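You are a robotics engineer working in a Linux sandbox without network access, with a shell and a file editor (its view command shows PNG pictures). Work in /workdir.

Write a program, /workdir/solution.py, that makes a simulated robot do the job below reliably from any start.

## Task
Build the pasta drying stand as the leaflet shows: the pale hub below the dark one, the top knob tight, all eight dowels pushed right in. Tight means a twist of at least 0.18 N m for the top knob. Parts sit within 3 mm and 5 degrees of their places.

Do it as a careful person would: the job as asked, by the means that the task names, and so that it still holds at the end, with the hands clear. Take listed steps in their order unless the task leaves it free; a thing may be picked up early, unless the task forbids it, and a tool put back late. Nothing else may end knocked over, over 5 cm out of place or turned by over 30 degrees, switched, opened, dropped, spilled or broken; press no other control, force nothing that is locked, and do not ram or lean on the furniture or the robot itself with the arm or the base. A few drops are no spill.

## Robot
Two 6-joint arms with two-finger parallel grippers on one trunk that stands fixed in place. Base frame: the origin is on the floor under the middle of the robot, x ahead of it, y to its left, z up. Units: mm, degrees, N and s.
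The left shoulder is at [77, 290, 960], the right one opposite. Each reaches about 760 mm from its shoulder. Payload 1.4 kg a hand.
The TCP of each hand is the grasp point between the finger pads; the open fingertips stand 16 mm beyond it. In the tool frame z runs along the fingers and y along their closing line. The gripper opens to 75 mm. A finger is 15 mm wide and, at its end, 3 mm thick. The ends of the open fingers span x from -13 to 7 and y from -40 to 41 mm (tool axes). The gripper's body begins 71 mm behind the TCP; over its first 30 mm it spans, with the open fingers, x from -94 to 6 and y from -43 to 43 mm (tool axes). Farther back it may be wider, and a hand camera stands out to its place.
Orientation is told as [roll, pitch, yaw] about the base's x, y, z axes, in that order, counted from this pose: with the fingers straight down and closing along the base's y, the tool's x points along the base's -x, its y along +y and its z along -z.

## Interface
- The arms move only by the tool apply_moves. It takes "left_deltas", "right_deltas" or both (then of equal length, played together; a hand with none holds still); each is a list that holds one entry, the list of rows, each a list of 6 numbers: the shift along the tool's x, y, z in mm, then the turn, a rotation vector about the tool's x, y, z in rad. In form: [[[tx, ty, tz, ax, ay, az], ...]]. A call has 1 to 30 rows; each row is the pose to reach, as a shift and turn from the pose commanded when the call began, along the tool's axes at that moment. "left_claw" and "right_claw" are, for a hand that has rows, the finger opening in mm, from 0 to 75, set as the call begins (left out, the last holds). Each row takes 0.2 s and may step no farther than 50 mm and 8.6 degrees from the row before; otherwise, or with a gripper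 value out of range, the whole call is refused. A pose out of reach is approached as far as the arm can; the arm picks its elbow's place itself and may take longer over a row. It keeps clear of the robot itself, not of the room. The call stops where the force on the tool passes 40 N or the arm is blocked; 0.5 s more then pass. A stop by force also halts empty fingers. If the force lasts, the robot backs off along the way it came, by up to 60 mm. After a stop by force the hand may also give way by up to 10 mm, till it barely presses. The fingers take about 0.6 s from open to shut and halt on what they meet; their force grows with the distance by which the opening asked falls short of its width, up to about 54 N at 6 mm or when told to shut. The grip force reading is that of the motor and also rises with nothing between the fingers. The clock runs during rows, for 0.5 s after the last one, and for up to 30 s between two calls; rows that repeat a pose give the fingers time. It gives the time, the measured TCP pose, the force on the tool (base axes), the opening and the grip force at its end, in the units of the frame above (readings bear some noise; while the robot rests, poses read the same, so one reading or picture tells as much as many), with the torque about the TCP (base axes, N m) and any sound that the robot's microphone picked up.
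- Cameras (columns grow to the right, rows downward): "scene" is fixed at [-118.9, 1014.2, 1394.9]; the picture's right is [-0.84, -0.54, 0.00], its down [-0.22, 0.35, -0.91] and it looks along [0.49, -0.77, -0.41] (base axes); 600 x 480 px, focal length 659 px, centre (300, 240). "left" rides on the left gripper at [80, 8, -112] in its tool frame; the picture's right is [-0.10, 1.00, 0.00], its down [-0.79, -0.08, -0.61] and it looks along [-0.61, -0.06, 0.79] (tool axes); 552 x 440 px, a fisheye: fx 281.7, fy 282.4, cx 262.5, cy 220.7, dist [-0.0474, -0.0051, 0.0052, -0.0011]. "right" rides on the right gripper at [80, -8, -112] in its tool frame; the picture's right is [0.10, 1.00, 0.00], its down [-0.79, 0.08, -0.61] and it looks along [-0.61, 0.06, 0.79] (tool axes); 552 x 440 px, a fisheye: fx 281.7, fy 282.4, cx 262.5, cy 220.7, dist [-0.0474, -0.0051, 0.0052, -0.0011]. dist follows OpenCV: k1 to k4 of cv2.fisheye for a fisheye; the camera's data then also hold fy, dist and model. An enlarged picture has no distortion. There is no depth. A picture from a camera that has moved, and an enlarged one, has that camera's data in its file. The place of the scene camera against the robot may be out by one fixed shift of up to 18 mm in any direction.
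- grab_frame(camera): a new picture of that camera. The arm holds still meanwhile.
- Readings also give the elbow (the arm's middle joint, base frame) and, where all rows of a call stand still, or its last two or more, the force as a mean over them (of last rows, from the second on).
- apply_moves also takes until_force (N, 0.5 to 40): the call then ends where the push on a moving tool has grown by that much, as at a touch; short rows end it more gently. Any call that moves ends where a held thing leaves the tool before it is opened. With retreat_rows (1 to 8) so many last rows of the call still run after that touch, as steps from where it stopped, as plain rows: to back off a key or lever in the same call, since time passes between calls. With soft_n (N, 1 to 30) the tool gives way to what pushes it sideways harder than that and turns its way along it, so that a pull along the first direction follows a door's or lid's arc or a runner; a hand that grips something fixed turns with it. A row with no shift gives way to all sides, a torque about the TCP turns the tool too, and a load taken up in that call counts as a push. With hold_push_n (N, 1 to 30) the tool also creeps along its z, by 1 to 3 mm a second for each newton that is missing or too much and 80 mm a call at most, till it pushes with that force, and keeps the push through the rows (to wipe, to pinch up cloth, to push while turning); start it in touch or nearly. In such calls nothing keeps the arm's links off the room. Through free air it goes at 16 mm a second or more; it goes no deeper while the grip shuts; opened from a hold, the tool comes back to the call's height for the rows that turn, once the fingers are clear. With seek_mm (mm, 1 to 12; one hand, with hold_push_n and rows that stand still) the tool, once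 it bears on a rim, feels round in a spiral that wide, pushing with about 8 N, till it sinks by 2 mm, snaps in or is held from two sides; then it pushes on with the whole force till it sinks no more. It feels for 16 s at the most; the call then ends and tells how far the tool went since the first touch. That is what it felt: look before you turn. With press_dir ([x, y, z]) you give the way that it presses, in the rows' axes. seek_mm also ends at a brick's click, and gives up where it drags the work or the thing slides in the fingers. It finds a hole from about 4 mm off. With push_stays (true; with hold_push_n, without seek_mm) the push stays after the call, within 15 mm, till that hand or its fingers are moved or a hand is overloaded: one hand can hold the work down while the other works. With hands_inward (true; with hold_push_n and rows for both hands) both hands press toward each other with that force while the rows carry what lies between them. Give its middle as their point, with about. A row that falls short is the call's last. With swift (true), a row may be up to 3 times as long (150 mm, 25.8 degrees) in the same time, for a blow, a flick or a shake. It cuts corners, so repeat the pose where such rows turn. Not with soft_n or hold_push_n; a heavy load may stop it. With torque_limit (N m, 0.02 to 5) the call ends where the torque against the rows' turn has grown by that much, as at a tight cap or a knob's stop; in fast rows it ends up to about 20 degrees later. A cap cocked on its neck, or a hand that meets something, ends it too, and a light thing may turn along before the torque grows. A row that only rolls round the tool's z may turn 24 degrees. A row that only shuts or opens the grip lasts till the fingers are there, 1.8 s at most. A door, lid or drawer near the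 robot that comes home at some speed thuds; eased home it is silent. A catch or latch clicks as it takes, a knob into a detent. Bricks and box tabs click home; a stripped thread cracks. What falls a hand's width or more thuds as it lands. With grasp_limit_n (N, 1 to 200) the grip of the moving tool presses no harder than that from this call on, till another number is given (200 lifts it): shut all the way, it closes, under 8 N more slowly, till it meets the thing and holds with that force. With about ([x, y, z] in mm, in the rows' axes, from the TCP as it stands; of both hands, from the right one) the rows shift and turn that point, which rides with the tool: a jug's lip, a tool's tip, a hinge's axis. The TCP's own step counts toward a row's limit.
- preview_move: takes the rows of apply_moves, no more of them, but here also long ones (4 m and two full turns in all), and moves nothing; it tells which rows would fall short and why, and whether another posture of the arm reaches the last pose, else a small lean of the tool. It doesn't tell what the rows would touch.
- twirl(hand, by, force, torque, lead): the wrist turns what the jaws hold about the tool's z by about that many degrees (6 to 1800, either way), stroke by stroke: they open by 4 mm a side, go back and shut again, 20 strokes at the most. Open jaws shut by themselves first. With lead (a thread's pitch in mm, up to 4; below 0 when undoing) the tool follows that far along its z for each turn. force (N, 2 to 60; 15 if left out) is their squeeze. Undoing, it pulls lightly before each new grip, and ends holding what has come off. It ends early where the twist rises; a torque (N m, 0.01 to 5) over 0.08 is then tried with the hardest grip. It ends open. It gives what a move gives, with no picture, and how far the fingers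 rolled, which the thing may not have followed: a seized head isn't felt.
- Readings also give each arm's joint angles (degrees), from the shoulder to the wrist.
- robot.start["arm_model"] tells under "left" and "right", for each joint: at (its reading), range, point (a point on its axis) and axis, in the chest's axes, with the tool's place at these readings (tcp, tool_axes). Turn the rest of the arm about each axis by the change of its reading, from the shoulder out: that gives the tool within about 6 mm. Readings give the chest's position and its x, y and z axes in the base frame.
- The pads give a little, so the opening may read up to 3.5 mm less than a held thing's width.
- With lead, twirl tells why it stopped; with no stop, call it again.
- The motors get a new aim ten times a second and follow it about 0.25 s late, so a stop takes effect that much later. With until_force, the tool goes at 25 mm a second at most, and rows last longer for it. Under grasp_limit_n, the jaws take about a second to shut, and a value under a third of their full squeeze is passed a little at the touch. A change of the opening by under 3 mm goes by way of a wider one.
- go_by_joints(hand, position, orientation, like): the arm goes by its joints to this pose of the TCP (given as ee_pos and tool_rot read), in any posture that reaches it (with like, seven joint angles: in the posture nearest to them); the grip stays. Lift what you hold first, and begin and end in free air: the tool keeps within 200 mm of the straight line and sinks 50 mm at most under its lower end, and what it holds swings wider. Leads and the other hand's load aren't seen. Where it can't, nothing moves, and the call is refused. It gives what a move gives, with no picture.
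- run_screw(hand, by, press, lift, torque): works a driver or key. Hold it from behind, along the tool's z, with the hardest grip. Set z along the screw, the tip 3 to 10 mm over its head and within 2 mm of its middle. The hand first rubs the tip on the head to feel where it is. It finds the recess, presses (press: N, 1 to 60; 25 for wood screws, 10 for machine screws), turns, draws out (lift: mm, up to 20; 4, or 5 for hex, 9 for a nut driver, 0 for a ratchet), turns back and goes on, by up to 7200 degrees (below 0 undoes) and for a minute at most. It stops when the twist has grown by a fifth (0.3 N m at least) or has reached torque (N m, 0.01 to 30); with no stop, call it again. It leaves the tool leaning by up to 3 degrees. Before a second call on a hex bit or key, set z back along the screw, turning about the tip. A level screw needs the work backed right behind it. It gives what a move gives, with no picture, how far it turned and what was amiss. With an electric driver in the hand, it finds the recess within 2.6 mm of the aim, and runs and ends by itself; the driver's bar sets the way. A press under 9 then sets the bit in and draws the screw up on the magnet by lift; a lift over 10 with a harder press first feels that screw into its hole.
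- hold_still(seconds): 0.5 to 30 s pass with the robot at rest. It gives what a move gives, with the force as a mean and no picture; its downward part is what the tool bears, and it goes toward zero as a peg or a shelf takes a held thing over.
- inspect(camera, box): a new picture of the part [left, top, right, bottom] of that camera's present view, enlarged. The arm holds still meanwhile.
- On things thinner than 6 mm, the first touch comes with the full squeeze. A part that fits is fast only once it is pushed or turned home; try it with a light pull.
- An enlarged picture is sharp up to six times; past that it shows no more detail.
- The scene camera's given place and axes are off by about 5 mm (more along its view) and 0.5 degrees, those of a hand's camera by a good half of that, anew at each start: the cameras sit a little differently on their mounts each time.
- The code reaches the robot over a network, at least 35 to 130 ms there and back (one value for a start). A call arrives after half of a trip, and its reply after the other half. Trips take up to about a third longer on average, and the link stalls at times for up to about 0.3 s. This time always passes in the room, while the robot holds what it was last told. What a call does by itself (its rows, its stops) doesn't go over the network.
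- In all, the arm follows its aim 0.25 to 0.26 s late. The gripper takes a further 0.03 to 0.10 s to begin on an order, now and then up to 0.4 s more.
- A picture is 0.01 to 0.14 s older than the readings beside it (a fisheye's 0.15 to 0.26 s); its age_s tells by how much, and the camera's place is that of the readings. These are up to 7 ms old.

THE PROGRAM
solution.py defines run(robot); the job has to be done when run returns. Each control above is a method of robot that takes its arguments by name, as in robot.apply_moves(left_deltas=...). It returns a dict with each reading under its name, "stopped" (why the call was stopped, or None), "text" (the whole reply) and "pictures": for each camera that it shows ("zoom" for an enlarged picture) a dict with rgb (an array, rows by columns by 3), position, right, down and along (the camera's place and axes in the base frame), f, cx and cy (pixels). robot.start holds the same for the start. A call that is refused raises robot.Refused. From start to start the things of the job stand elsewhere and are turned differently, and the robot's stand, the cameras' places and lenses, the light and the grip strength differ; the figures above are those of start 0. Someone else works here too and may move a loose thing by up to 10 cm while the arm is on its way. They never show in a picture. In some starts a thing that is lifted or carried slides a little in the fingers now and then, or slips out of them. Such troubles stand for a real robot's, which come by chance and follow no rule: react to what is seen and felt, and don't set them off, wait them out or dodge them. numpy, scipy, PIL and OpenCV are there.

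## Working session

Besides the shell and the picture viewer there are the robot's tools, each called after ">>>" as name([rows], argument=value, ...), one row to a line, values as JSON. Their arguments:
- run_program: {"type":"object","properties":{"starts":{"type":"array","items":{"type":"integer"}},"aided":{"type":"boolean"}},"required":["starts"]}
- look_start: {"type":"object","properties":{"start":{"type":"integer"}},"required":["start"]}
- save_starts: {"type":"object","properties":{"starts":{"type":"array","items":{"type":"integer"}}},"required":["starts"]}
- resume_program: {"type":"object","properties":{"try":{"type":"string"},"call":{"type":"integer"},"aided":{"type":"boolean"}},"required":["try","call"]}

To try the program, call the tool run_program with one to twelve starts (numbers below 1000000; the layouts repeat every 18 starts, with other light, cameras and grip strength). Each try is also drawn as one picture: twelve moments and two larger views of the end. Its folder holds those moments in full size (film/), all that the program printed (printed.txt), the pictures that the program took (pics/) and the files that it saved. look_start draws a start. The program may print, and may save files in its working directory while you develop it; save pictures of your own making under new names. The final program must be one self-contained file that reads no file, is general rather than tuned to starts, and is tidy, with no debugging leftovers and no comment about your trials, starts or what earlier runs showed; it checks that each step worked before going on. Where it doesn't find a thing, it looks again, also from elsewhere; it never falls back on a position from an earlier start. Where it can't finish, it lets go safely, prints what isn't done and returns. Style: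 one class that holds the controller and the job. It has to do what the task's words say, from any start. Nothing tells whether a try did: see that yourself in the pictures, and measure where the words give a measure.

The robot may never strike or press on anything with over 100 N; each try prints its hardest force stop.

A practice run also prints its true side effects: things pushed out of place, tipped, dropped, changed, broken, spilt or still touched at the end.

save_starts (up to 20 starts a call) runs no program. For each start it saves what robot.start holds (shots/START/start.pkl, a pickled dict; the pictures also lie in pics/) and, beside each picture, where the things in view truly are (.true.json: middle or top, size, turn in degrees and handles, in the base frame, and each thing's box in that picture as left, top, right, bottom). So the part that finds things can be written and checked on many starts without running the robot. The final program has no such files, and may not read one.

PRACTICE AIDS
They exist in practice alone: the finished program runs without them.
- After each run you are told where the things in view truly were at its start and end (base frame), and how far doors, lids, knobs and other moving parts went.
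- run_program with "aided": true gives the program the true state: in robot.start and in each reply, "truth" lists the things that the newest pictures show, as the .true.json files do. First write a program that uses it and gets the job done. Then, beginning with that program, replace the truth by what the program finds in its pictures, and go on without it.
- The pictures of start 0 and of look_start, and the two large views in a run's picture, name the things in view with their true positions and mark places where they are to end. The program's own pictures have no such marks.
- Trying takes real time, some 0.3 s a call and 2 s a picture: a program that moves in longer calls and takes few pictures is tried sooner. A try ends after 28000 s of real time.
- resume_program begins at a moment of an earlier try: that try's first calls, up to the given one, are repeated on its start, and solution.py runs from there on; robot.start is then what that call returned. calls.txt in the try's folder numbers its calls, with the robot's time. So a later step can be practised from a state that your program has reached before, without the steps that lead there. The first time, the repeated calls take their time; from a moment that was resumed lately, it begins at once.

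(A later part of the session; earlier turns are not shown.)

```bash
cd /workdir; wc -l src/*.py dev/*.py; cat src/a_space.py src/b_shapes.py
```

```text
   172 src/a_space.py
   215 src/b_shapes.py
   439 src/c_vision.py
   268 src/d_sense.py
   220 src/e_move.py
   238 src/f_plan.py
   343 src/g_fit.py
   304 src/h_job.py
    12 dev/a3.py
    30 dev/blind.py
    19 dev/case.py
    11 dev/cmpm.py
    26 dev/exp1.py
    47 dev/exp2.py
    45 dev/exp3.py
    14 dev/exp4.py
    88 dev/geo.py
    37 dev/geofit.py
    12 dev/grab.py
    69 dev/harness.py
    92 dev/kin.py
    19 dev/kin0.py
    14 dev/lab.py
    20 dev/lay.py
    10 dev/marks.py
     9 dev/mont.py
    37 dev/plan.py
    10 dev/smoke.py
    12 dev/t1.py
    24 dev/t10.py
    15 dev/t11.py
    14 dev/t12.py
    37 dev/t13.py
    27 dev/t14.py
    26 dev/t15.py
     9 dev/t16.py
    16 dev/t17.py
    15 dev/t18.py
     7 dev/t19.py
    32 dev/t2.py
     5 dev/t20.py
    29 dev/t21.py
    32 dev/t22.py
    15 dev/t23.py
    27 dev/t24.py
     7 dev/t25.py
    24 dev/t3.py
    34 dev/t4.py
    28 dev/t5.py
    28 dev/t6.py
    28 dev/t7.py
    38 dev/util.py
   344 dev/vis.py
  3693 total
"""Builds the pasta drying stand of the leaflet with two arms and their hand cameras.

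Units are mm, degrees and N. Poses are 4 x 4 matrices; most helpers also take stacks of them.
"""
import itertools

import cv2
import numpy as np
from scipy.linalg import block_diag
from scipy.sparse.csgraph import dijkstra
from scipy.spatial import ConvexHull
from scipy.spatial.distance import cdist
from scipy.spatial.transform import Rotation

TABLE = 740.0
EYE = np.eye(4)


# ---------------------------------------------------------------- poses

def pose(rotation, position):
    m = np.zeros(np.broadcast_shapes(np.shape(rotation)[:-2], np.shape(position)[:-1]) + (4, 4))
    m[..., :3, :3], m[..., :3, 3], m[..., 3, 3] = rotation, position, 1.0
    return m


def shift(x=0.0, y=0.0, z=0.0):
    return pose(EYE[:3, :3], np.stack(np.broadcast_arrays(x, y, z), -1))


def rot(axis, degrees):
    c, s = np.cos(np.radians(degrees)), np.sin(np.radians(degrees))
    i, j = ((1, 2), (2, 0), (0, 1))["xyz".index(axis)]
    m = np.tile(EYE, np.shape(c) + (1, 1))
    m[..., i, i], m[..., j, j], m[..., i, j], m[..., j, i] = c, c, -s, s
    return m


def inv(m):
    back = m[..., :3, :3].swapaxes(-1, -2)
    return pose(back, -(back @ m[..., :3, 3:])[..., 0])


def carry(m, points):
    return np.asarray(points, float) @ m[..., :3, :3].swapaxes(-1, -2) + (
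        m[..., None, :3, 3] if np.ndim(points) > 1 else m[..., :3, 3])


def twist(m):
    """A pose as a shift and a rotation vector (rad)."""
    turns = Rotation.from_matrix(m[..., :3, :3].reshape(-1, 3, 3)).as_rotvec()
    return np.concatenate([m[..., :3, 3], turns.reshape(m.shape[:-2] + (3,))], -1)


def untwist(v):
    turns = Rotation.from_rotvec(v[..., 3:].reshape(-1, 3)).as_matrix()
    return pose(turns.reshape(v.shape[:-1] + (3, 3)), v[..., :3])


def adjoint(m):
    r, (x, y, z) = m[:3, :3], m[:3, 3]
    a = np.zeros((6, 6))
    a[:3, :3], a[3:, 3:], a[:3, 3:] = r, r, np.array([[0, -z, y], [z, 0, -x], [-y, x, 0]]) @ r
    return a


def between(a, b, shares):
    """Poses on the straight way from a to b."""
    return a @ untwist(np.asarray(shares, float)[..., None] * twist(inv(a) @ b))


def apart(a, b):
    """The distance and the angle between two poses."""
    step = twist(inv(a) @ b)
    return np.linalg.norm(step[..., :3], axis=-1), np.degrees(np.linalg.norm(step[..., 3:], axis=-1))


def angle(a, b):
    return np.degrees(np.arccos(np.clip(dot(unit(a), unit(b)), -1, 1)))


def unit(v):
    v = np.asarray(v, float)
    return v / np.maximum(np.linalg.norm(v, axis=-1, keepdims=True), 1e-12)


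def dot(a, b):
    return (a * b).sum(-1)


def grid(*axes):
    """All combinations of the given values, as one flat array for each axis."""
    return [a.ravel() for a in np.meshgrid(*axes, indexing="ij")]


def spread(mm, degrees):
    """Standard deviations of a pose along and about its own axes."""
    return np.r_[np.broadcast_to(mm, 3), np.radians(np.broadcast_to(degrees, 3))]


# ---------------------------------------------------------------- arm kinematics

SIDE = {"left": -1.0, "right": 1.0}
DOWN = pose(np.diag([-1.0, 1.0, -1.0]), [0, 0, 0])
FLANGE = pose([[0, 0, 1], [0, 1, 0], [-1, 0, 0]], [166.3, 0, -44])
JOINT_LOW = np.array([-100.0, -60.0, 16.0, -88.0, 8.0, -118.0])
JOINT_HIGH = np.array([100.0, 118.0, 165.0, 88.0, 172.0, 118.0])


def pointing(yaw, tilt, roll=0.0):
    """A tool rolled about its fingers, then tilted from straight down toward the heading `yaw`."""
    return rot("z", yaw) @ rot("y", -np.asarray(tilt)) @ rot("z", roll) @ DOWN


def links(hand, q):
    """The frames of the six joints and of the tool."""
    s, q = SIDE[hand], np.moveaxis(q, -1, 0)
    steps = (shift(60, -300 * s, 960) @ rot("z", s * q[0]), shift(20) @ rot("y", q[1]),
             shift(z=264) @ rot("y", q[2] - 90), shift(245, 0, 60) @ rot("y", q[3]),
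             shift(74) @ rot("z", -s * (q[4] - 90)), rot("x", s * q[5]), FLANGE)
    return list(itertools.accumulate(steps, np.matmul))


def forward(hand, q):
    return links(hand, q)[-1]


def inverse(hand, tool):
    """The joint angles for a tool pose, NaN where it is out of reach."""
    s, flange = SIDE[hand], tool @ inv(FLANGE)
    x, y, z = np.moveaxis(flange[..., :3, 3] - [60, -300 * s, 960], -1, 0)
    heading = np.degrees(np.arctan2(y, x))
    r = rot("z", -heading) @ flange
    pitch, yaw = np.arctan2(-r[..., 2, 0], r[..., 0, 0]), np.arcsin(np.clip(r[..., 1, 0], -1, 1))
    roll = np.arctan2(-r[..., 1, 2], r[..., 1, 1])
    u, v = np.hypot(x, y) - 20 - 74 * np.cos(pitch), z + 74 * np.sin(pitch)
    upper, fore, span = 264.0, np.hypot(245, 60), np.hypot(u, v)
    span = np.where((span > 30) & (span < upper + fore - 0.01), span, np.nan)
    shoulder = np.arctan2(u, v) - np.arccos((upper ** 2 + span ** 2 - fore ** 2) / (2 * upper * span))
    elbow = np.pi + np.arctan2(60, 245) - np.arccos((upper ** 2 + fore ** 2 - span ** 2) / (2 * upper * fore))
    return np.degrees(np.stack([s * np.radians(heading), shoulder, elbow, pitch - shoulder - elbow + np.pi / 2,
                                np.pi / 2 - s * yaw, s * roll], -1))


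def leeway(q):
    """How many degrees the joints are from their nearest limit."""
    return np.nan_to_num(np.minimum(q - JOINT_LOW, JOINT_HIGH - q), nan=-99.0).min(-1)


def joint_axes(hand, frames):
    s = SIDE[hand]
    return np.stack([sign * f[..., :3, i] for f, i, sign in zip(frames, (2, 1, 1, 1, 2, 0), (s, 1, 1, 1, -s, s))], -2)


def joint_slopes(hand, q):
    """How the tool moves, in its own axes, for a degree of each joint."""
    frames = links(hand, q)
    axes, tool = joint_axes(hand, frames), frames[-1]
    arms = tool[:3, 3] - np.array([f[:3, 3] for f in frames[:6]])
    return np.radians(np.c_[np.cross(axes, arms) @ tool[:3, :3], axes @ tool[:3, :3]].T)


def joint_loads(hand, q):
    """The torque (N m) that the arm's weight puts on each joint."""
    frames = links(hand, q)
    axes, loads = joint_axes(hand, frames), np.zeros(np.shape(q))
    masses = ([0, 0, 132], 1.3), ([122, 0, 55], 1.0), ([55, 0, 40], 0.45), ([5, 0, 0], 0.4), ([70, 0, 0], 0.7)
    for link, (centre, mass) in enumerate(masses, 1):
        for j in range(link + 1):
            arm = carry(frames[link], centre) - frames[j][..., :3, 3]
            loads[..., j] += dot(np.cross(arm, [0, 0, -9.81e-3 * mass]), axes[..., j, :])
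    return loads
from a_space import *


# ---------------------------------------------------------------- colours

TABLE_RGB = np.array([78.6, 95.0, 111.0])
# Hue (degrees, in the plane of log red/green and log blue/green) and the saturation from which a colour counts.
COLOURS = {"wood": (-58, 0.13), "dark": (-42, 0.10), "green": (-151, 0.2), "red": (-6, 0.4), "blue": (140, 0.36),
           "white": (0, -1), "steel": (0, -1), "hand": (0, -1), "table": (140, 0.06)}
HUES = np.array(list(COLOURS.values()), np.float32)
INDEX = {name: i for i, name in enumerate(COLOURS)}


def likeness(rgb, colour):
    """How well pixels match a colour (its INDEX), from 0 to 1."""
    green = rgb[..., 1] + 3
    a, b = np.log((rgb[..., 0] + 3) / green), np.log((rgb[..., 2] + 3) / green)
    hue, least = np.radians(HUES[colour, 0]), HUES[colour, 1]
    along, across = a * np.cos(hue) + b * np.sin(hue), b * np.cos(hue) - a * np.sin(hue)
    off = np.square(across / (0.08 + 0.35 * np.abs(along)))
    tinted = np.clip((along - least) / 0.1, 0, 1) * np.exp(-np.minimum(off * off, 30))
    bright = np.clip((green - 70) / 40, 0, 1)
    shade = np.where(colour == INDEX["hand"], 1 - bright, bright)
    return np.where(least > 0, tinted, np.exp(-np.minimum(np.square((a * a + b * b) / 0.15 ** 2), 30)) * shade)


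# ---------------------------------------------------------------- shapes

def polygon(radius, sides, phase=0.0):
    a = np.radians(phase + 360.0 / sides * np.arange(sides))
    return radius * np.c_[np.cos(a), np.sin(a)]


def rectangle(width, height):
    return np.array([[1, 1], [-1, 1], [-1, -1], [1, -1]]) * [width / 2, height / 2]


class Shape:
    """A part as points along its rounded edges (for the cameras), convex solids and a filling of balls."""
    CORNER, RIM, FLANK = range(3)

    def __init__(self, colour, step=2.0):
        self.colour, self.step = colour, step
        self.rows, self.solids, self.corners, self.balls = np.zeros((0, 15)), [], [], np.zeros((0, 4))

    def paint(self, colour):
        self.colour = colour
        return self

    def fill(self, radius, x=0.0, y=0.0, z=0.0):
        centres = np.transpose(grid(x, y, z))
        self.balls = np.vstack([self.balls, np.c_[centres, np.full(len(centres), radius)]])
        return self

    def add(self, at, centre, tangent, n1, n2, radius, kind):
        vectors = [np.broadcast_to(v, centre.shape) @ at[:3, :3].T for v in (tangent, n1, n2)]
        extra = np.tile([radius, kind, INDEX[self.colour]], (len(centre), 1))
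        self.rows = np.vstack([self.rows, np.hstack([carry(at, centre), *vectors, extra])])

    def line(self, at, a, b, n1, n2, radius, kind):
        a, b, n1, n2 = (np.asarray(v, float) for v in (a, b, n1, n2))
        length = np.linalg.norm(b - a)
        along = np.linspace(1.2 / length, 1 - 1.2 / length, max(int(length / self.step), 4))[:, None]
        inset = radius * (n1 + n2) / (1 + n1 @ n2) if kind == self.CORNER else 0
        self.add(at, a + along * (b - a) - inset, unit(b - a), n1, n2, radius, kind)

    def hull(self, points, inset=0.0):
        planes = np.unique(ConvexHull(points).equations.round(4), axis=0)
        self.solids.append(np.c_[planes[:, :3], -planes[:, 3] - inset])
        self.corners.append(np.asarray(points, float))
        return self

    def solid(self, outline, z0, z1, at=EYE, inset=0.0):
        return self.hull(carry(at, np.vstack([np.c_[outline, np.full(len(outline), z)] for z in (z0, z1)])), inset)

    def prism(self, outline, z0, z1, bevel=0.5, at=EYE, convex=True):
        outline = np.asarray(outline, float)
        d = unit(np.roll(outline, -1, 0) - outline)
        for i, (a, b) in enumerate(zip(outline, np.roll(outline, -1, 0))):
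            n, before = [d[i, 1], -d[i, 0], 0], [d[i - 1, 1], -d[i - 1, 0], 0]
            self.line(at, [*a, z0], [*b, z0], n, [0, 0, -1], bevel, self.CORNER)
            self.line(at, [*a, z1], [*b, z1], n, [0, 0, 1], bevel, self.CORNER)
            self.line(at, [*a, z0], [*a, z1], n, before, bevel, self.CORNER)
        return self.solid(outline, z0, z1, at, 0.3 * bevel) if convex else self

    def circle(self, radius):
        ring = polygon(1.0, max(int(6.3 * radius / self.step), 28))
        return np.c_[ring, np.zeros(len(ring))], np.c_[-ring[:, 1], ring[:, 0], np.zeros(len(ring))]

    def cylinder(self, radius, z0, z1, bevels=(0.4, 0.4)):
        out, tangent = self.circle(radius)
        for z, up, bevel in ((z0, -1, bevels[0]), (z1, 1, bevels[1])):
            self.add(EYE, out * (radius - bevel) + [0, 0, z - up * bevel], tangent, out, [0, 0, up], bevel, self.CORNER)
        ends = [0, 0, z0 + bevels[0]], [0, 0, z1 - bevels[1]]
        for a, b in (ends, ends[::-1]):
            self.line(EYE, a, b, [0, 0, 0], [0, 0, 0], radius, self.FLANK)
        return self.solid(polygon(radius, 12), z0 + bevels[0] / 3, z1 - bevels[1] / 3)

    def round_hole(self, radius, at):
        out, tangent = self.circle(radius)
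        self.add(at, out * radius, tangent, [0, 0, 1], -out, 0.0, self.RIM)
        return self

    def square_hole(self, width, at):
        corners = np.c_[rectangle(width, width), np.zeros(4)]
        for a, b in zip(corners, np.roll(corners, -1, 0)):
            self.line(at, a, b, [0, 0, 1], -unit(a + b), 0.0, self.RIM)
        return self

    def bore(self, width, height):
        return self.square_hole(width, shift(z=height / 2)).square_hole(width, rot("x", 180) @ shift(z=height / 2))

    def outline(self, eye):
        """The edge points that face an eye: places, tangents, the way out of the material, colours and kinds.

        The kind is 0 on the outline, 1 on a crease between two faces in sight and 2 on a hole's rim."""
        centre, tangent, n1, n2 = (self.rows[:, i:i + 3] for i in (0, 3, 6, 9))
        radius, kind = self.rows[:, 12], self.rows[:, 13]
        ray = eye - centre
        across = ray - dot(ray, tangent)[:, None] * tangent
        side = unit(np.cross(tangent, ray))
        a, b = dot(unit(ray), n1), dot(unit(ray), n2)
        corner, rim, flank = (kind == k for k in (self.CORNER, self.RIM, self.FLANK))
        side *= np.where(dot(side, np.where(rim[:, None], n2, n1 + n2)) < 0, -1, 1)[:, None]
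        crease = corner & (a > 0) & (b > 0)
        near = (radius / np.maximum(np.linalg.norm(across, axis=1), radius + 1e-6))[:, None]
        out = np.where(crease[:, None], unit(n1 + n2), side * np.sqrt(1 - near ** 2) + unit(across) * near)
        keep = flank | rim & (a > 0.15) | corner & (np.maximum(a, b) > 0) & ~(
            crease & ((radius > 1.6) | (np.minimum(a, b) < 0.08)))
        points = centre + radius[:, None] * out
        return points[keep], tangent[keep], side[keep], self.rows[keep, 14].astype(int), (crease + 2 * rim)[keep]

    def hides(self, points, eye, margin=-0.1):
        """Which of the points lie behind the solids, grown by a margin, as seen from an eye."""
        hidden = np.zeros(len(points), bool)
        for planes in self.solids:
            start = points @ planes[:, :3].T - planes[:, 3] - margin
            end = planes[:, :3] @ eye - planes[:, 3] - margin
            if (end < 0).all() or ((end > 0) & (start.min(0) > 0)).any():
                continue
            cut = start / np.where(np.abs(start - end) < 1e-9, 1e-9, start - end)
            enter = np.where(start > 0, np.where(end > 0, 2.0, cut), 0.0).max(1)
            leave = np.where((start <= 0) & (end > 0), cut, 1.0).min(1)
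            hidden |= enter < leave
        return hidden

    def distance(self, points):
        """A lower bound for the points' distance from the solids."""
        return np.min([(points @ planes[:, :3].T - planes[:, 3]).max(-1) for planes in self.solids], 0)


def bar(notch_up):
    at = rot("x", 90 if notch_up else -90)
    shape = Shape("wood").prism([[-130, -15], [130, -15], [130, 15], [22.35, 15], [22.35, 0], [-22.35, 0],
                                 [-22.35, 15], [-130, 15]], -22, 22, 0.5, at, convex=False)
    for x, y, width, height in ((0, -7.5, 260, 15), (76.2, 0, 107.6, 30), (-76.2, 0, 107.6, 30)):
        shape.solid(rectangle(width, height) + [x, y], -22, 22, at)
    return shape.square_hole(18.65, shift(z=0 if notch_up else 15)).fill(15, np.linspace(-118, 118, 13), (-10, 10))


def hub(colour, phase):
    shape = Shape(colour, 1.5).prism(polygon(28 / np.cos(np.pi / 8), 8, 22.5), -14, 14, 0.4).bore(14.5, 28)
    for k in range(4):
        shape.round_hole(5.32, rot("z", phase + 90 * k) @ shift(28) @ rot("y", 90))
    return shape.fill(14, (-12, 12), (-12, 12))


def finger(side):
    """Sections of a finger: place along the tool, back edge, inner and outer face."""
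    sections = ((16, -2.95, 0, 3.45), (-11.23, -29.2, 1.17, 8.16), (-40, -54, 3.05, 20.1), (-55, -94, 3, 25),
                (-66, -94, 3, 25))
    rings = [np.array([[6.4, side * inner, z], [6.4, side * outer, z], [back, side * outer, z], [back, side * inner, z]])
             for z, back, inner, outer in sections]
    shape = Shape("hand", 1.5)
    for k, (a, b) in enumerate(zip(rings, rings[1:])):
        shape.hull(np.vstack([a, b]))
        normals = [unit(np.cross(b[j] - a[j], a[(j + 1) % 4] - a[j])) * side for j in range(4)]
        for j in (0, 1, 3) if k < 2 else ():
            shape.line(EYE, a[j], b[j], normals[j], normals[j - 1], 0.3, Shape.CORNER)
        if k == 0:
            shape.line(EYE, a[0] - [0, side * 0.7, 0], a[1] + [0, side * 0.7, 0], normals[0], [0, 0, 1], 0.3,
                       Shape.CORNER)
    for radius, x, y, z in ((2, (-1, 4.5), 1.8, 14), (2.7, (-11, -4, 3.7), 3, 4), (3.6, (-25, -12, 3), 4.6, -11),
                            (6, (-35, -17, 0), 8, -25), (9, (-45, -24, -3), 11.5, -40),
                            (11, (-83, -57, -31, -5), 14, -59)):
        shape.fill(radius, x, side * y, z)
    return shape


BARS = ("foot", "cross")
SHAPES = {
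    "foot": bar(True).round_hole(4.3, shift(105, 0, 15)),
    "cross": bar(False),
    "post": Shape("wood").prism(rectangle(18, 18), -28.5, 0, 0.8).prism(rectangle(26, 26), 0, 160, 1.7)
    .prism(rectangle(14, 14), 160, 265).paint("steel").cylinder(2.8, 265, 279.5)
    .fill(9, z=-19.5).fill(13, z=np.linspace(13, 147, 8)).fill(7, z=np.linspace(170, 272, 9)),
    "rod": Shape("wood").cylinder(4, -70, 30).paint("blue").cylinder(8, 30, 70, (1.5, 4))
    .fill(4, z=np.linspace(-66, 26, 9)).fill(8, z=(38, 50, 62)),
    "block": Shape("wood").prism(rectangle(50, 50), -15, 15).round_hole(4.75, shift(z=15)),
    "pale": hub("wood", 45),
    "dark": hub("dark", 0),
    "spacer": Shape("green", 1.5).cylinder(15.78, -20, 20).bore(14.5, 40).fill(15.8, z=(-4, 4)),
    "disc": Shape("white", 1.5).cylinder(23.9, -5, 5, (0.8, 0.8)).bore(14.9, 10).fill(5, (-14, 0, 14), (-14, 0, 14)),
    "knob": Shape("red", 1.5).cylinder(11.8, 0, 17, (0.5, 0.1)).cylinder(16.9, 17, 31, (0.3, 5)).fill(15.5, z=15.5),
    "dowel": Shape("wood").cylinder(5, -80, 80, (1.4, 1.4)).fill(5, z=np.linspace(-75, 75, 13)),
    "rails": Shape("dark").solid(rectangle(16, 44) + [9, 0], 42, 58).solid(rectangle(16, 44) + [9, 0], -58, -42),
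    "trunk": Shape("hand").solid(rectangle(400, 880), 0, 862, shift(-40)).solid(polygon(68, 10), 0, 1020, shift(60, 300))
    .solid(polygon(68, 10), 0, 1020, shift(60, -300)),
    "finger+": finger(1),
    "finger-": finger(-1),
    "palm": Shape("hand").solid(rectangle(95, 94), -85, -63, shift(-42)).solid(polygon(29, 10), -195, -80, shift(-44))
    .solid(rectangle(30, 30), -135, -108, shift(88))
    .fill(12, (-78, -44, -6), (-36, 0, 36), -76).fill(31, -44, 0, (-105, -140, -175))
    .fill(19, 83, 0, -120).fill(12, (0, 25, 50), 0, -130),
}
```

```bash
cd /workdir; cat src/c_vision.py
```

```text
from b_shapes import *


# ---------------------------------------------------------------- what is known of the scene

SEARCH_ORDER = ["knob", "spacer", "disc", "dark", "post", "foot", "cross", "pale", "block", "rod", "dowel", "finger+",
                "finger-"]


class Body:
    """A frame that rides on its parent."""

    def __init__(self, name, local=EYE, parent=None):
        self.name, self.shape, self.local, self.parent, self.slot = name, SHAPES.get(name), local, parent, None

    @property
    def world(self):
        return self.local if self.parent is None else self.parent.world @ self.local

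    def chain(self):
        return [self] + (self.parent.chain() if self.parent else [])

    def slopes(self):
        return np.eye(6)

    def nudge(self, step):
        self.local = self.local @ untwist(step)


class Arm(Body):
    """The frame of a tool: where the motors say it is, put right by what the cameras have taught."""
    # Joint offsets, give under load, passing play, place of the arm's foot, place of the tool.
    DOUBT = np.r_[0.5, 0.6, 0.5, 2.4, 1.8, 3.5, 0.1, 0.1, 0.15, 0.4, 0.4, 0.4, [0.13] * 6, spread(2.0, 0.15), spread(0.6, 0.25)]
    PLAY = slice(12, 18)

    def __init__(self, hand):
        super().__init__(hand)
        self.errors, self.joints, self.reading, self.command = np.zeros(len(self.DOUBT)), None, EYE, EYE
        self.camera, self.held, self.gains, self.balanced = Body("camera", parent=self), None, np.ones(3), False
        self.fingers = [Body(name, parent=self) for name in ("finger+", "finger-")]
        self.parts = self.fingers + [Body("palm", parent=self)]
        self.root, self.drag = shift(60, -300 * SIDE[hand], 900), np.ones((2, 6))
        self.in_step, self.gripping = False, False
        self.rest = self.outlook(270, 380, 990, 0, 10)

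    def outlook(self, x, y, z, yaw, tilt):
        """Joint angles for a place and a heading that are counted toward the arm's own side."""
        side = -SIDE[self.name]
        return inverse(self.name, shift(x, side * y, z) @ pointing(side * yaw, tilt))

    def first_doubt(self):
        """The readings are set up to give the tool's place, though not its turn, in the middle of the workspace."""
        q, mixing = inverse(self.name, self.root @ shift(320) @ DOWN), np.eye(len(self.DOUBT))
        drift = DOWN[:3, :3] @ joint_slopes(self.name, q)[:3]
        mixing[18:21, :12] = -np.hstack([drift, drift * joint_loads(self.name, q)])
        return mixing * self.DOUBT

    def true_pose(self, q):
        offset, give, play, foot, tool = self.errors.reshape(5, 6)
        fading = np.exp(-np.abs(q - self.joints).max(-1, keepdims=True) / 25)
        bent = forward(self.name, q + offset + give * joint_loads(self.name, q) + play * fading)
        return self.root @ untwist(foot) @ inv(self.root) @ bent @ untwist(tool)

    def joints_for(self, tool):
        """The motors' angles that truly bring the tool to a pose."""
        q = inverse(self.name, tool)
        q = np.where(np.isnan(q), inverse(self.name, tool @ inv(self.local) @ self.reading), q)
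        for _ in range(3):
            q = inverse(self.name, tool @ inv(self.true_pose(q)) @ forward(self.name, q))
        return q

    def slopes(self):
        joints = joint_slopes(self.name, self.joints)
        return np.hstack([joints, joints * joint_loads(self.name, self.joints), joints,
                          adjoint(inv(self.local) @ self.root), np.eye(6)])

    def nudge(self, step):
        self.errors = self.errors + step
        self.local = self.true_pose(self.joints) @ inv(forward(self.name, self.joints)) @ self.reading


class Belief:
    """A Kalman filter over the arms' errors and the poses of cameras and things."""

    def __init__(self):
        self.members, self.cov = [], np.zeros((0, 0))

    def enlist(self, body, doubt):
        body.slot = slice(len(self.cov), len(self.cov) + len(doubt))
        self.members.append(body)
        self.cov = block_diag(self.cov, doubt @ doubt.T if np.ndim(doubt) > 1 else np.diag(np.square(doubt)))
        return body

    def save(self):
        return self.cov.copy(), [(body, dict(vars(body))) for body in self.members]

    def load(self, saved):
        self.cov, self.members = saved[0].copy(), [body for body, _ in saved[1]]
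        for body, fields in saved[1]:
            vars(body).update(fields)

    def slopes(self, body, seen_from=None):
        """How a body moves in its own axes, against the room or another body, with each entry of the state."""
        slopes, back = np.zeros((6, len(self.cov))), inv(body.world)
        for frames, sign in ((body.chain(), 1), (seen_from.chain() if seen_from else [], -1)):
            for frame in frames:
                if frame.slot:
                    slopes[:, frame.slot] += sign * adjoint(back @ frame.world) @ frame.slopes()
        return slopes

    def doubt(self, body, seen_from=None, at=EYE):
        """Standard deviations (mm and degrees) of a frame on a body."""
        slopes = adjoint(inv(at)) @ self.slopes(body, seen_from)
        return np.sqrt(np.abs(np.diag(slopes @ self.cov @ slopes.T))) / spread(1, 1)

    def loosen(self, body, doubt, at=EYE):
        slopes = adjoint(at) * doubt
        self.cov[body.slot, body.slot] += slopes @ slopes.T

    def reset(self, body, parent, local, doubt):
        body.parent, body.local = parent, local
        self.cov[body.slot], self.cov[:, body.slot] = 0.0, 0.0
        self.loosen(body, doubt)

    def hang(self, body, parent):
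        """Lets a body ride on another one from now on."""
        change = np.eye(len(self.cov))
        change[body.slot] = self.slopes(body, parent)
        self.cov = change @ self.cov @ change.T
        body.parent, body.local = parent, inv(parent.world) @ body.world if parent else body.world

    def unsettle(self, arm, degrees):
        play = np.arange(len(self.cov))[arm.slot][Arm.PLAY]
        self.cov[play, play] += np.square(degrees)

    def follow(self, arm, reading, joints):
        """Takes in a new reading of an arm; the farther it went, the less is known of its play."""
        moved = 99.0 if arm.joints is None else np.abs(joints - arm.joints).max()
        fading, play = np.exp(-moved / 25), np.arange(len(self.cov))[arm.slot][Arm.PLAY]
        self.cov[play] *= fading
        self.cov[:, play] *= fading
        self.unsettle(arm, np.hypot(np.sqrt(1 - fading ** 2) * Arm.DOUBT[Arm.PLAY], min(moved / 0.3, 1) * 0.07))
        step = np.zeros(len(arm.errors))
        step[Arm.PLAY] = (fading - 1) * arm.errors[Arm.PLAY]
        arm.reading, arm.joints = reading, joints
        arm.nudge(step)

    def nudge(self, step):
        for body in self.members:
            if step[body.slot].any():
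                body.nudge(step[body.slot])

    def tell(self, body, parent, local, doubt):
        """Takes in that a body stands at a pose against another one."""
        slopes = self.slopes(body, parent)
        off = twist(inv(body.world) @ (parent.world if parent else EYE) @ local)
        gain = np.linalg.solve(slopes @ self.cov @ slopes.T + np.diag(np.square(doubt)), slopes @ self.cov).T
        self.nudge(gain @ off)
        self.cov = self.cov - gain @ slopes @ self.cov

    def align(self, pairs, blockers):
        """Searches each view for its body's patch of colour in turn; each find narrows the search for the next."""
        cov = self.cov
        for view, body in sorted(pairs, key=lambda pair: SEARCH_ORDER.index(pair[1].name)):
            points, _, side, colour, kind = view.edges(body, blockers, 150)
            points, side, colour = points[kind == 0], side[kind == 0], colour[kind == 0]
            if len(points) < 10:
                continue
            middle = points.mean(0)
            to_middle = adjoint(inv(view.camera.world @ shift(*middle)) @ body.world)[:3]
            slopes = view.slopes(middle[None])[0] @ to_middle @ self.slopes(body, view.camera)
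            expected = slopes @ cov @ slopes.T
            if found := view.best_shift(points, side, colour, expected):
                gain = cov @ slopes.T @ np.linalg.inv(expected + found[1])
                self.nudge(gain @ found[0])
                cov = cov - gain @ slopes @ cov

    def fit(self, pairs, blockers, reaches):
        """Moves the belief until the edges of the bodies lie on those in their views. Gives the Sightings."""
        total, sightings, gain = np.zeros(len(self.cov)), [], None
        for reach in reaches:
            sightings = [s for view, body in pairs if (s := Sighting(view, body, blockers, reach)).count > 5]
            if not sightings:
                return []
            slopes = np.vstack([self.slopes(s.body, s.view.camera) for s in sightings])
            prior = slopes @ self.cov @ slopes.T + block_diag(*[s.slack() for s in sightings])
            now = moved = slopes @ total
            for width in (4, 3, 2, 2, 2):
                normal, pull = zip(*(s.equations(m, width) for s, m in zip(sightings, (moved - now).reshape(-1, 6))))
                normal = block_diag(*normal)
                gain = np.linalg.inv(np.eye(len(prior)) + normal @ prior)
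                force = gain @ (np.concatenate(pull) + normal @ now)
                moved = prior @ force
            step = self.cov @ slopes.T @ force - total
            self.nudge(step)
            total += step
        cross = self.cov @ slopes.T
        self.cov = self.cov - cross @ gain @ normal @ cross.T
        self.cov = (self.cov + self.cov.T) / 2
        return sightings


class Sighting:
    """How far the edges in one view lie from where a body's edges are expected."""

    def __init__(self, view, body, blockers, reach):
        self.view, self.body, self.edges = view, body, view.edges(body, blockers)
        points, self.kind, self.count = self.edges[0], self.edges[4], len(self.edges[0])
        if self.count > 5:
            self.offset, self.weight, normal, self.scale, self.plain = view.measure(self.edges, reach)
            self.slopes = np.c_[normal, np.cross(points, normal)] @ adjoint(inv(view.camera.world) @ body.world)
            self.noise = np.hypot(np.hypot(0.12, 0.35 / self.scale), reach / 8)

    def equations(self, moved, width):
        self.left = self.offset - self.slopes @ moved
        weight = self.weight / (1 + (self.left / (width * self.noise)) ** 2) ** 2 / (12 * self.noise ** 2)
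        return (self.slopes.T * weight) @ self.slopes, (self.slopes.T * weight) @ self.offset

    def slack(self):
        """What lens and shape leave open however many edge points are measured."""
        middle = inv(self.body.world) @ self.view.camera.world @ shift(*self.edges[0].mean(0))
        slopes = adjoint(middle) * spread(np.hypot(0.05, 0.15 / np.median(self.scale)), 0.06)
        return slopes @ slopes.T

    def met(self):
        return (np.abs(self.left) < np.hypot(0.35, 0.8 / self.scale)) & (self.weight > 0.1)

    def share(self, kind=0):
        return self.met()[self.kind == kind].sum() / max((self.kind == kind).sum(), 1)

    def mark(self):
        """How well the body is borne out; an edge that is not seen against its own colour does not count against it."""
        weakest = self.weakest((self.kind == 0) & (self.met() | ~self.plain))
        return min(self.share() - 0.2 * (self.body.name in BARS), weakest + 0.1)

    def weakest(self, outline):
        """The share of an outline that is met on its least met side."""
        normal, met = self.slopes[outline, :3], self.met()[outline]
        ray = unit(carry(inv(self.body.world) @ self.view.camera.world, [0, 0, 0]))
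        normal = unit(normal - dot(normal, ray)[:, None] * ray)
        slack = np.eye(3) * 0.7 + np.outer(ray, ray) * len(normal)
        return np.linalg.eigvals(np.linalg.solve(normal.T @ normal + slack, normal[met].T @ normal[met] + slack)).real.min()


# ---------------------------------------------------------------- pictures

CELL = 3.0
MAP_X, MAP_Y = np.arange(130, 880, CELL), np.arange(-690, 690, CELL)


def camera_pose(picture):
    u, _, v = np.linalg.svd(np.c_[picture["right"], picture["down"], picture["along"]])
    return pose(u @ v, picture["position"])


class View:
    """One picture, taken by the camera that the body `camera` stands for."""

    def __init__(self, picture, camera, gains=np.ones(3)):
        self.camera, self.picture = camera, picture
        self.focal = np.array([picture["f"], picture.get("fy", picture["f"])])
        self.centre = np.array([picture["cx"], picture["cy"]]) - 0.5
        self.dist = picture.get("dist") if picture.get("model") == "fisheye" else None
        self.levels = [cv2.GaussianBlur((picture["rgb"] * gains).astype(np.float32), (0, 0), 0.7)]
        self.size = np.array(picture["rgb"].shape[1::-1])

    def project(self, points):
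        """Pixels of points given in the camera's axes."""
        if self.dist is None:
            return points[:, :2] / np.maximum(points[:, 2:], 1.0) * self.focal + self.centre
        r = np.maximum(np.hypot(points[:, 0], points[:, 1]), 1e-9)
        off_axis = np.arctan2(r, points[:, 2])
        bent = off_axis * np.polyval(np.r_[self.dist[::-1], 1], np.minimum(off_axis, 1.4) ** 2)
        return points[:, :2] * (bent / r)[:, None] * self.focal + self.centre

    def slopes(self, points):
        here = self.project(points)
        return np.stack([self.project(points + 0.01 * e) - here for e in np.eye(3)], -1) / 0.01

    def pixels(self, world_points):
        return self.project(carry(inv(self.camera.world), world_points))

    def contains(self, pixels, border=2.0):
        inside = ((pixels > border) & (pixels < self.size - 1 - border)).all(-1)
        if self.dist is not None:
            inside &= np.linalg.norm((pixels - self.centre) / self.focal, axis=-1) < 0.98
        return inside

    def level(self, level):
        while len(self.levels) <= level:
            self.levels.append(cv2.pyrDown(self.levels[-1]))
        return self.levels[level]

    def sample(self, pixels, level=0):
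        return cv2.remap(self.level(level), (pixels / 2 ** level).astype(np.float32), None, cv2.INTER_LINEAR,
                         borderMode=cv2.BORDER_REPLICATE)

    def from_above(self, height):
        """The picture laid out on the map of the table at a height, and where it has something to show."""
        pixels = self.pixels(np.transpose(grid(MAP_X, MAP_Y, height))).reshape(len(MAP_X), len(MAP_Y), 2)
        return self.sample(pixels), self.contains(pixels)

    def white_balance(self):
        """Gains that give the table its known colour, or None if too little of it shows."""
        rgb, inside = self.from_above(TABLE)
        rgb = rgb[inside & (rgb[..., 2] > 1.1 * rgb[..., 0]) & (rgb[..., 2] > 45)]
        if len(rgb) < 500:
            return None
        return TABLE_RGB / np.median(rgb, 0)

    def edges(self, body, blockers, limit=500):
        """The body's edge points that the view should show, in the camera's axes."""
        to_camera = inv(self.camera.world) @ body.world
        eye = inv(to_camera)[:3, 3]
        points, tangent, side, colour, kind = body.shape.outline(eye)
        seen = carry(to_camera, points)
        sharp = np.linalg.norm(seen, axis=1) < self.focal[0] * (1.8 if body.name == "dowel" else 2.6)
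        keep = np.flatnonzero((seen[:, 2] > 20) & sharp & self.contains(self.project(seen)))
        keep = keep[(np.arange(len(keep)) % (len(keep) // limit + 1) == 0) | (kind[keep] == 2)]
        lifted = points + unit(eye - points) * 0.6 + side * 0.15
        for other in [body] + [b for b in blockers if b is not body]:
            if len(keep):
                m = inv(other.world) @ body.world
                keep = keep[~other.shape.hides(carry(m, lifted[keep]), carry(m, eye))]
        turn = to_camera[:3, :3].T
        return seen[keep], tangent[keep] @ turn, side[keep] @ turn, colour[keep], kind[keep]

    def measure(self, edges, reach):
        """Looks across each edge point for the edge in the picture, within about `reach` mm.

        Gives how far off it lies (mm), its weight, the direction of that offset, the pixels per mm and whether
        both sides have the body's colour."""
        points, tangent, side, colour, kind = edges
        here, slopes, crease = self.project(points), self.slopes(points), kind == 1
        along = unit(np.einsum("nij,nj->ni", slopes, tangent))
        across = np.c_[-along[:, 1], along[:, 0]]
        gradient = np.einsum("ni,nij->nj", across, slopes)
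        flip = np.where(dot(gradient, side) < 0, -1, 1)[:, None]
        across, gradient = across * flip, gradient * flip
        scale = np.linalg.norm(gradient, axis=1)
        stride = max(np.median(scale) * reach / 9, 0.7)
        level = int(np.clip(np.log2(stride / 0.9), 0, 4))
        steps = np.arange(-14, 15) * stride
        line = here[:, None] + steps[:, None] * across[:, None]
        profile = sum(self.sample(line + along[:, None] * k * 1.5 * 2 ** level, level) for k in (-1, 0, 1)) / 3
        rise = np.linalg.norm(profile[:, 2:] - profile[:, :-2], axis=2)
        contrast = rise / (profile[:, 1:-1].mean(2) + 20)
        before, mid, after = rise[:, 1:-3], rise[:, 2:-2], rise[:, 3:-1]
        peak = (mid >= before) & (mid > after) & self.contains(line[:, 3:-3])
        bend = np.minimum(before + after - 2 * mid, -1e-6)
        offset = (steps[3:-3] + stride * np.clip((before - after) / (2 * bend), -0.5, 0.5)) / scale[:, None]
        like, deep = (likeness(rgb, colour[:, None]) for rgb in (
            profile, self.sample(line[:, :-6] - (1.6 * scale[:, None] * across)[:, None], level)))
        inner = np.max([like[:, :-6], like[:, 1:-5], 0.5 * deep], 0)
        inner = np.where(crease[:, None], inner * np.maximum(like[:, 6:], like[:, 5:-1]), inner)
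        strength = np.sqrt(np.clip((contrast[:, 2:-2] - 0.03) / 0.2, 0, 1)) * inner * peak
        span = np.maximum(reach, 2.5 / scale)
        best = np.arange(len(points)), (strength * np.exp(-(offset / span[:, None]) ** 2 * 1.5)).argmax(1)
        plain = np.minimum(like[:, 10:13].max(1), like[:, 17:21].mean(1)) > 0.4
        return offset[best], strength[best] * np.where(crease, 0.5, 1), gradient / scale[:, None], scale, plain

    def on_table(self, body, blockers):
        """The share of a body's outline that has the table behind it."""
        points, _, side, _, kind = self.edges(body, blockers)
        if not (kind == 0).any():
            return 0.0
        outside = self.project((points + side * (2 + points[:, 2:] / 150))[kind == 0])
        return np.mean(likeness(self.sample(outside[:, None]), INDEX["table"]) > 0.2)

    def bare(self, body, blockers):
        """Whether the table shows where a body should be."""
        points, eye = carry(body.world, body.shape.balls[:, :3]), self.camera.world[:3, 3]
        for other in blockers:
            if other is not body and len(points):
                back = inv(other.world)
                points = points[~other.shape.hides(carry(back, points), carry(back, eye))]
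        pixels = self.pixels(points)
        pixels = pixels[self.contains(pixels)]
        return len(pixels) > 0 and np.mean(likeness(self.sample(pixels[:, None]), INDEX["table"]) > 0.3) > 0.6

    def best_shift(self, points, side, colour, expected):
        """The shift in pixels, and its covariance, that lays an outline round its colours; None if none is needed or found."""
        here = self.project(points)
        outward = self.project(points + side) - here
        scale = np.median(np.linalg.norm(outward, axis=1))
        reach = 3.5 * np.sqrt(np.linalg.eigvalsh(expected).max())
        if reach < 3 * scale:
            return None
        level = int(np.clip(np.log2(min(reach / 14, 2.5 * scale)), 0, 4))
        picture, span = self.level(level), min(int(reach / 2 ** level) + 3, 90)
        score = np.zeros((2 * span + 1,) * 2, np.float32)
        for c in np.unique(colour):
            patch = cv2.copyMakeBorder(likeness(picture, c).astype(np.float32), *[span] * 4, cv2.BORDER_REPLICATE)
            for sign in (1, -1):
                at = np.rint(here / 2 ** level - sign * unit(outward) * max(1.5, 2 * scale / 2 ** level))[colour == c]
                for x, y in np.clip(at.astype(int), 0, np.array(picture.shape[1::-1]) - 1):
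                    score += sign / len(points) * patch[y:y + 2 * span + 1, x:x + 2 * span + 1]
        shifts = np.transpose(grid(*[np.arange(-span, span + 1)] * 2))[:, ::-1] * 2.0 ** level
        floor = np.eye(2) * (4 ** level + scale ** 2)
        odds = 25 * score.ravel() - 0.25 * dot(shifts @ np.linalg.inv(expected + floor), shifts)
        if odds.max() < 25 * 0.33:
            return None
        weights = np.exp(odds - odds.max())
        return np.average(shifts, 0, weights), 2 * np.cov(shifts.T, aweights=weights, bias=True) + floor

    def spot(self, shape, colour, rest, heights, yaws, skip, most=3):
        """Places on the table, best first, where a shape in its resting pose would explain a patch of its colour."""
        layers = [self.from_above(TABLE + height) for height in heights]
        patch = np.min([likeness(rgb, INDEX[colour]) * inside for rgb, inside in layers], 0).astype(np.float32)
        patch[skip] = 0
        if patch.sum() < 15:
            return []
        size = int(np.linalg.norm(carry(rest, np.vstack(shape.corners))[:, :2], axis=1).max() / CELL) + 5
        x, y, width, height = cv2.boundingRect((patch > 0.3).astype(np.uint8))
        patch = patch[y:y + height, x:x + width]
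        if not patch.size:
            return []
        scores = []
        for yaw in yaws:
            inside = footprint(shape, rot("z", yaw) @ rest, (2 * size + 1,) * 2, [-size * CELL] * 2)
            ring = cv2.dilate(inside, np.ones((7, 7))) - cv2.dilate(inside, np.ones((3, 3)))
            kernel = inside / inside.sum() - ring / ring.sum()
            scores.append(cv2.filter2D(patch, -1, kernel, borderType=cv2.BORDER_CONSTANT))
        best, turn, found = np.max(scores, 0), np.argmax(scores, 0), []
        while len(found) < most and best.max() > 0.45:
            i, j = np.unravel_index(best.argmax(), best.shape)
            found.append(shift(MAP_X[i + y], MAP_Y[j + x], TABLE) @ rot("z", yaws[turn[i, j]]) @ rest)
            taken = footprint(shape, found[-1], best.shape, [MAP_X[y], MAP_Y[x]])
            best[cv2.dilate(taken, np.ones((9, 9))) > 0] = 0
        return found


def footprint(shape, at, size=(len(MAP_X), len(MAP_Y)), origin=(MAP_X[0], MAP_Y[0])):
    """The cells of a map that a shape covers."""
    cells = np.zeros(size, np.float32)
    for corners in shape.corners:
        outline = (carry(at, corners)[:, :2] - origin)[:, ::-1] / CELL
        cv2.fillConvexPoly(cells, cv2.convexHull(np.rint(outline * 16).astype(np.int32)), 1.0, shift=4)
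    return cells
```

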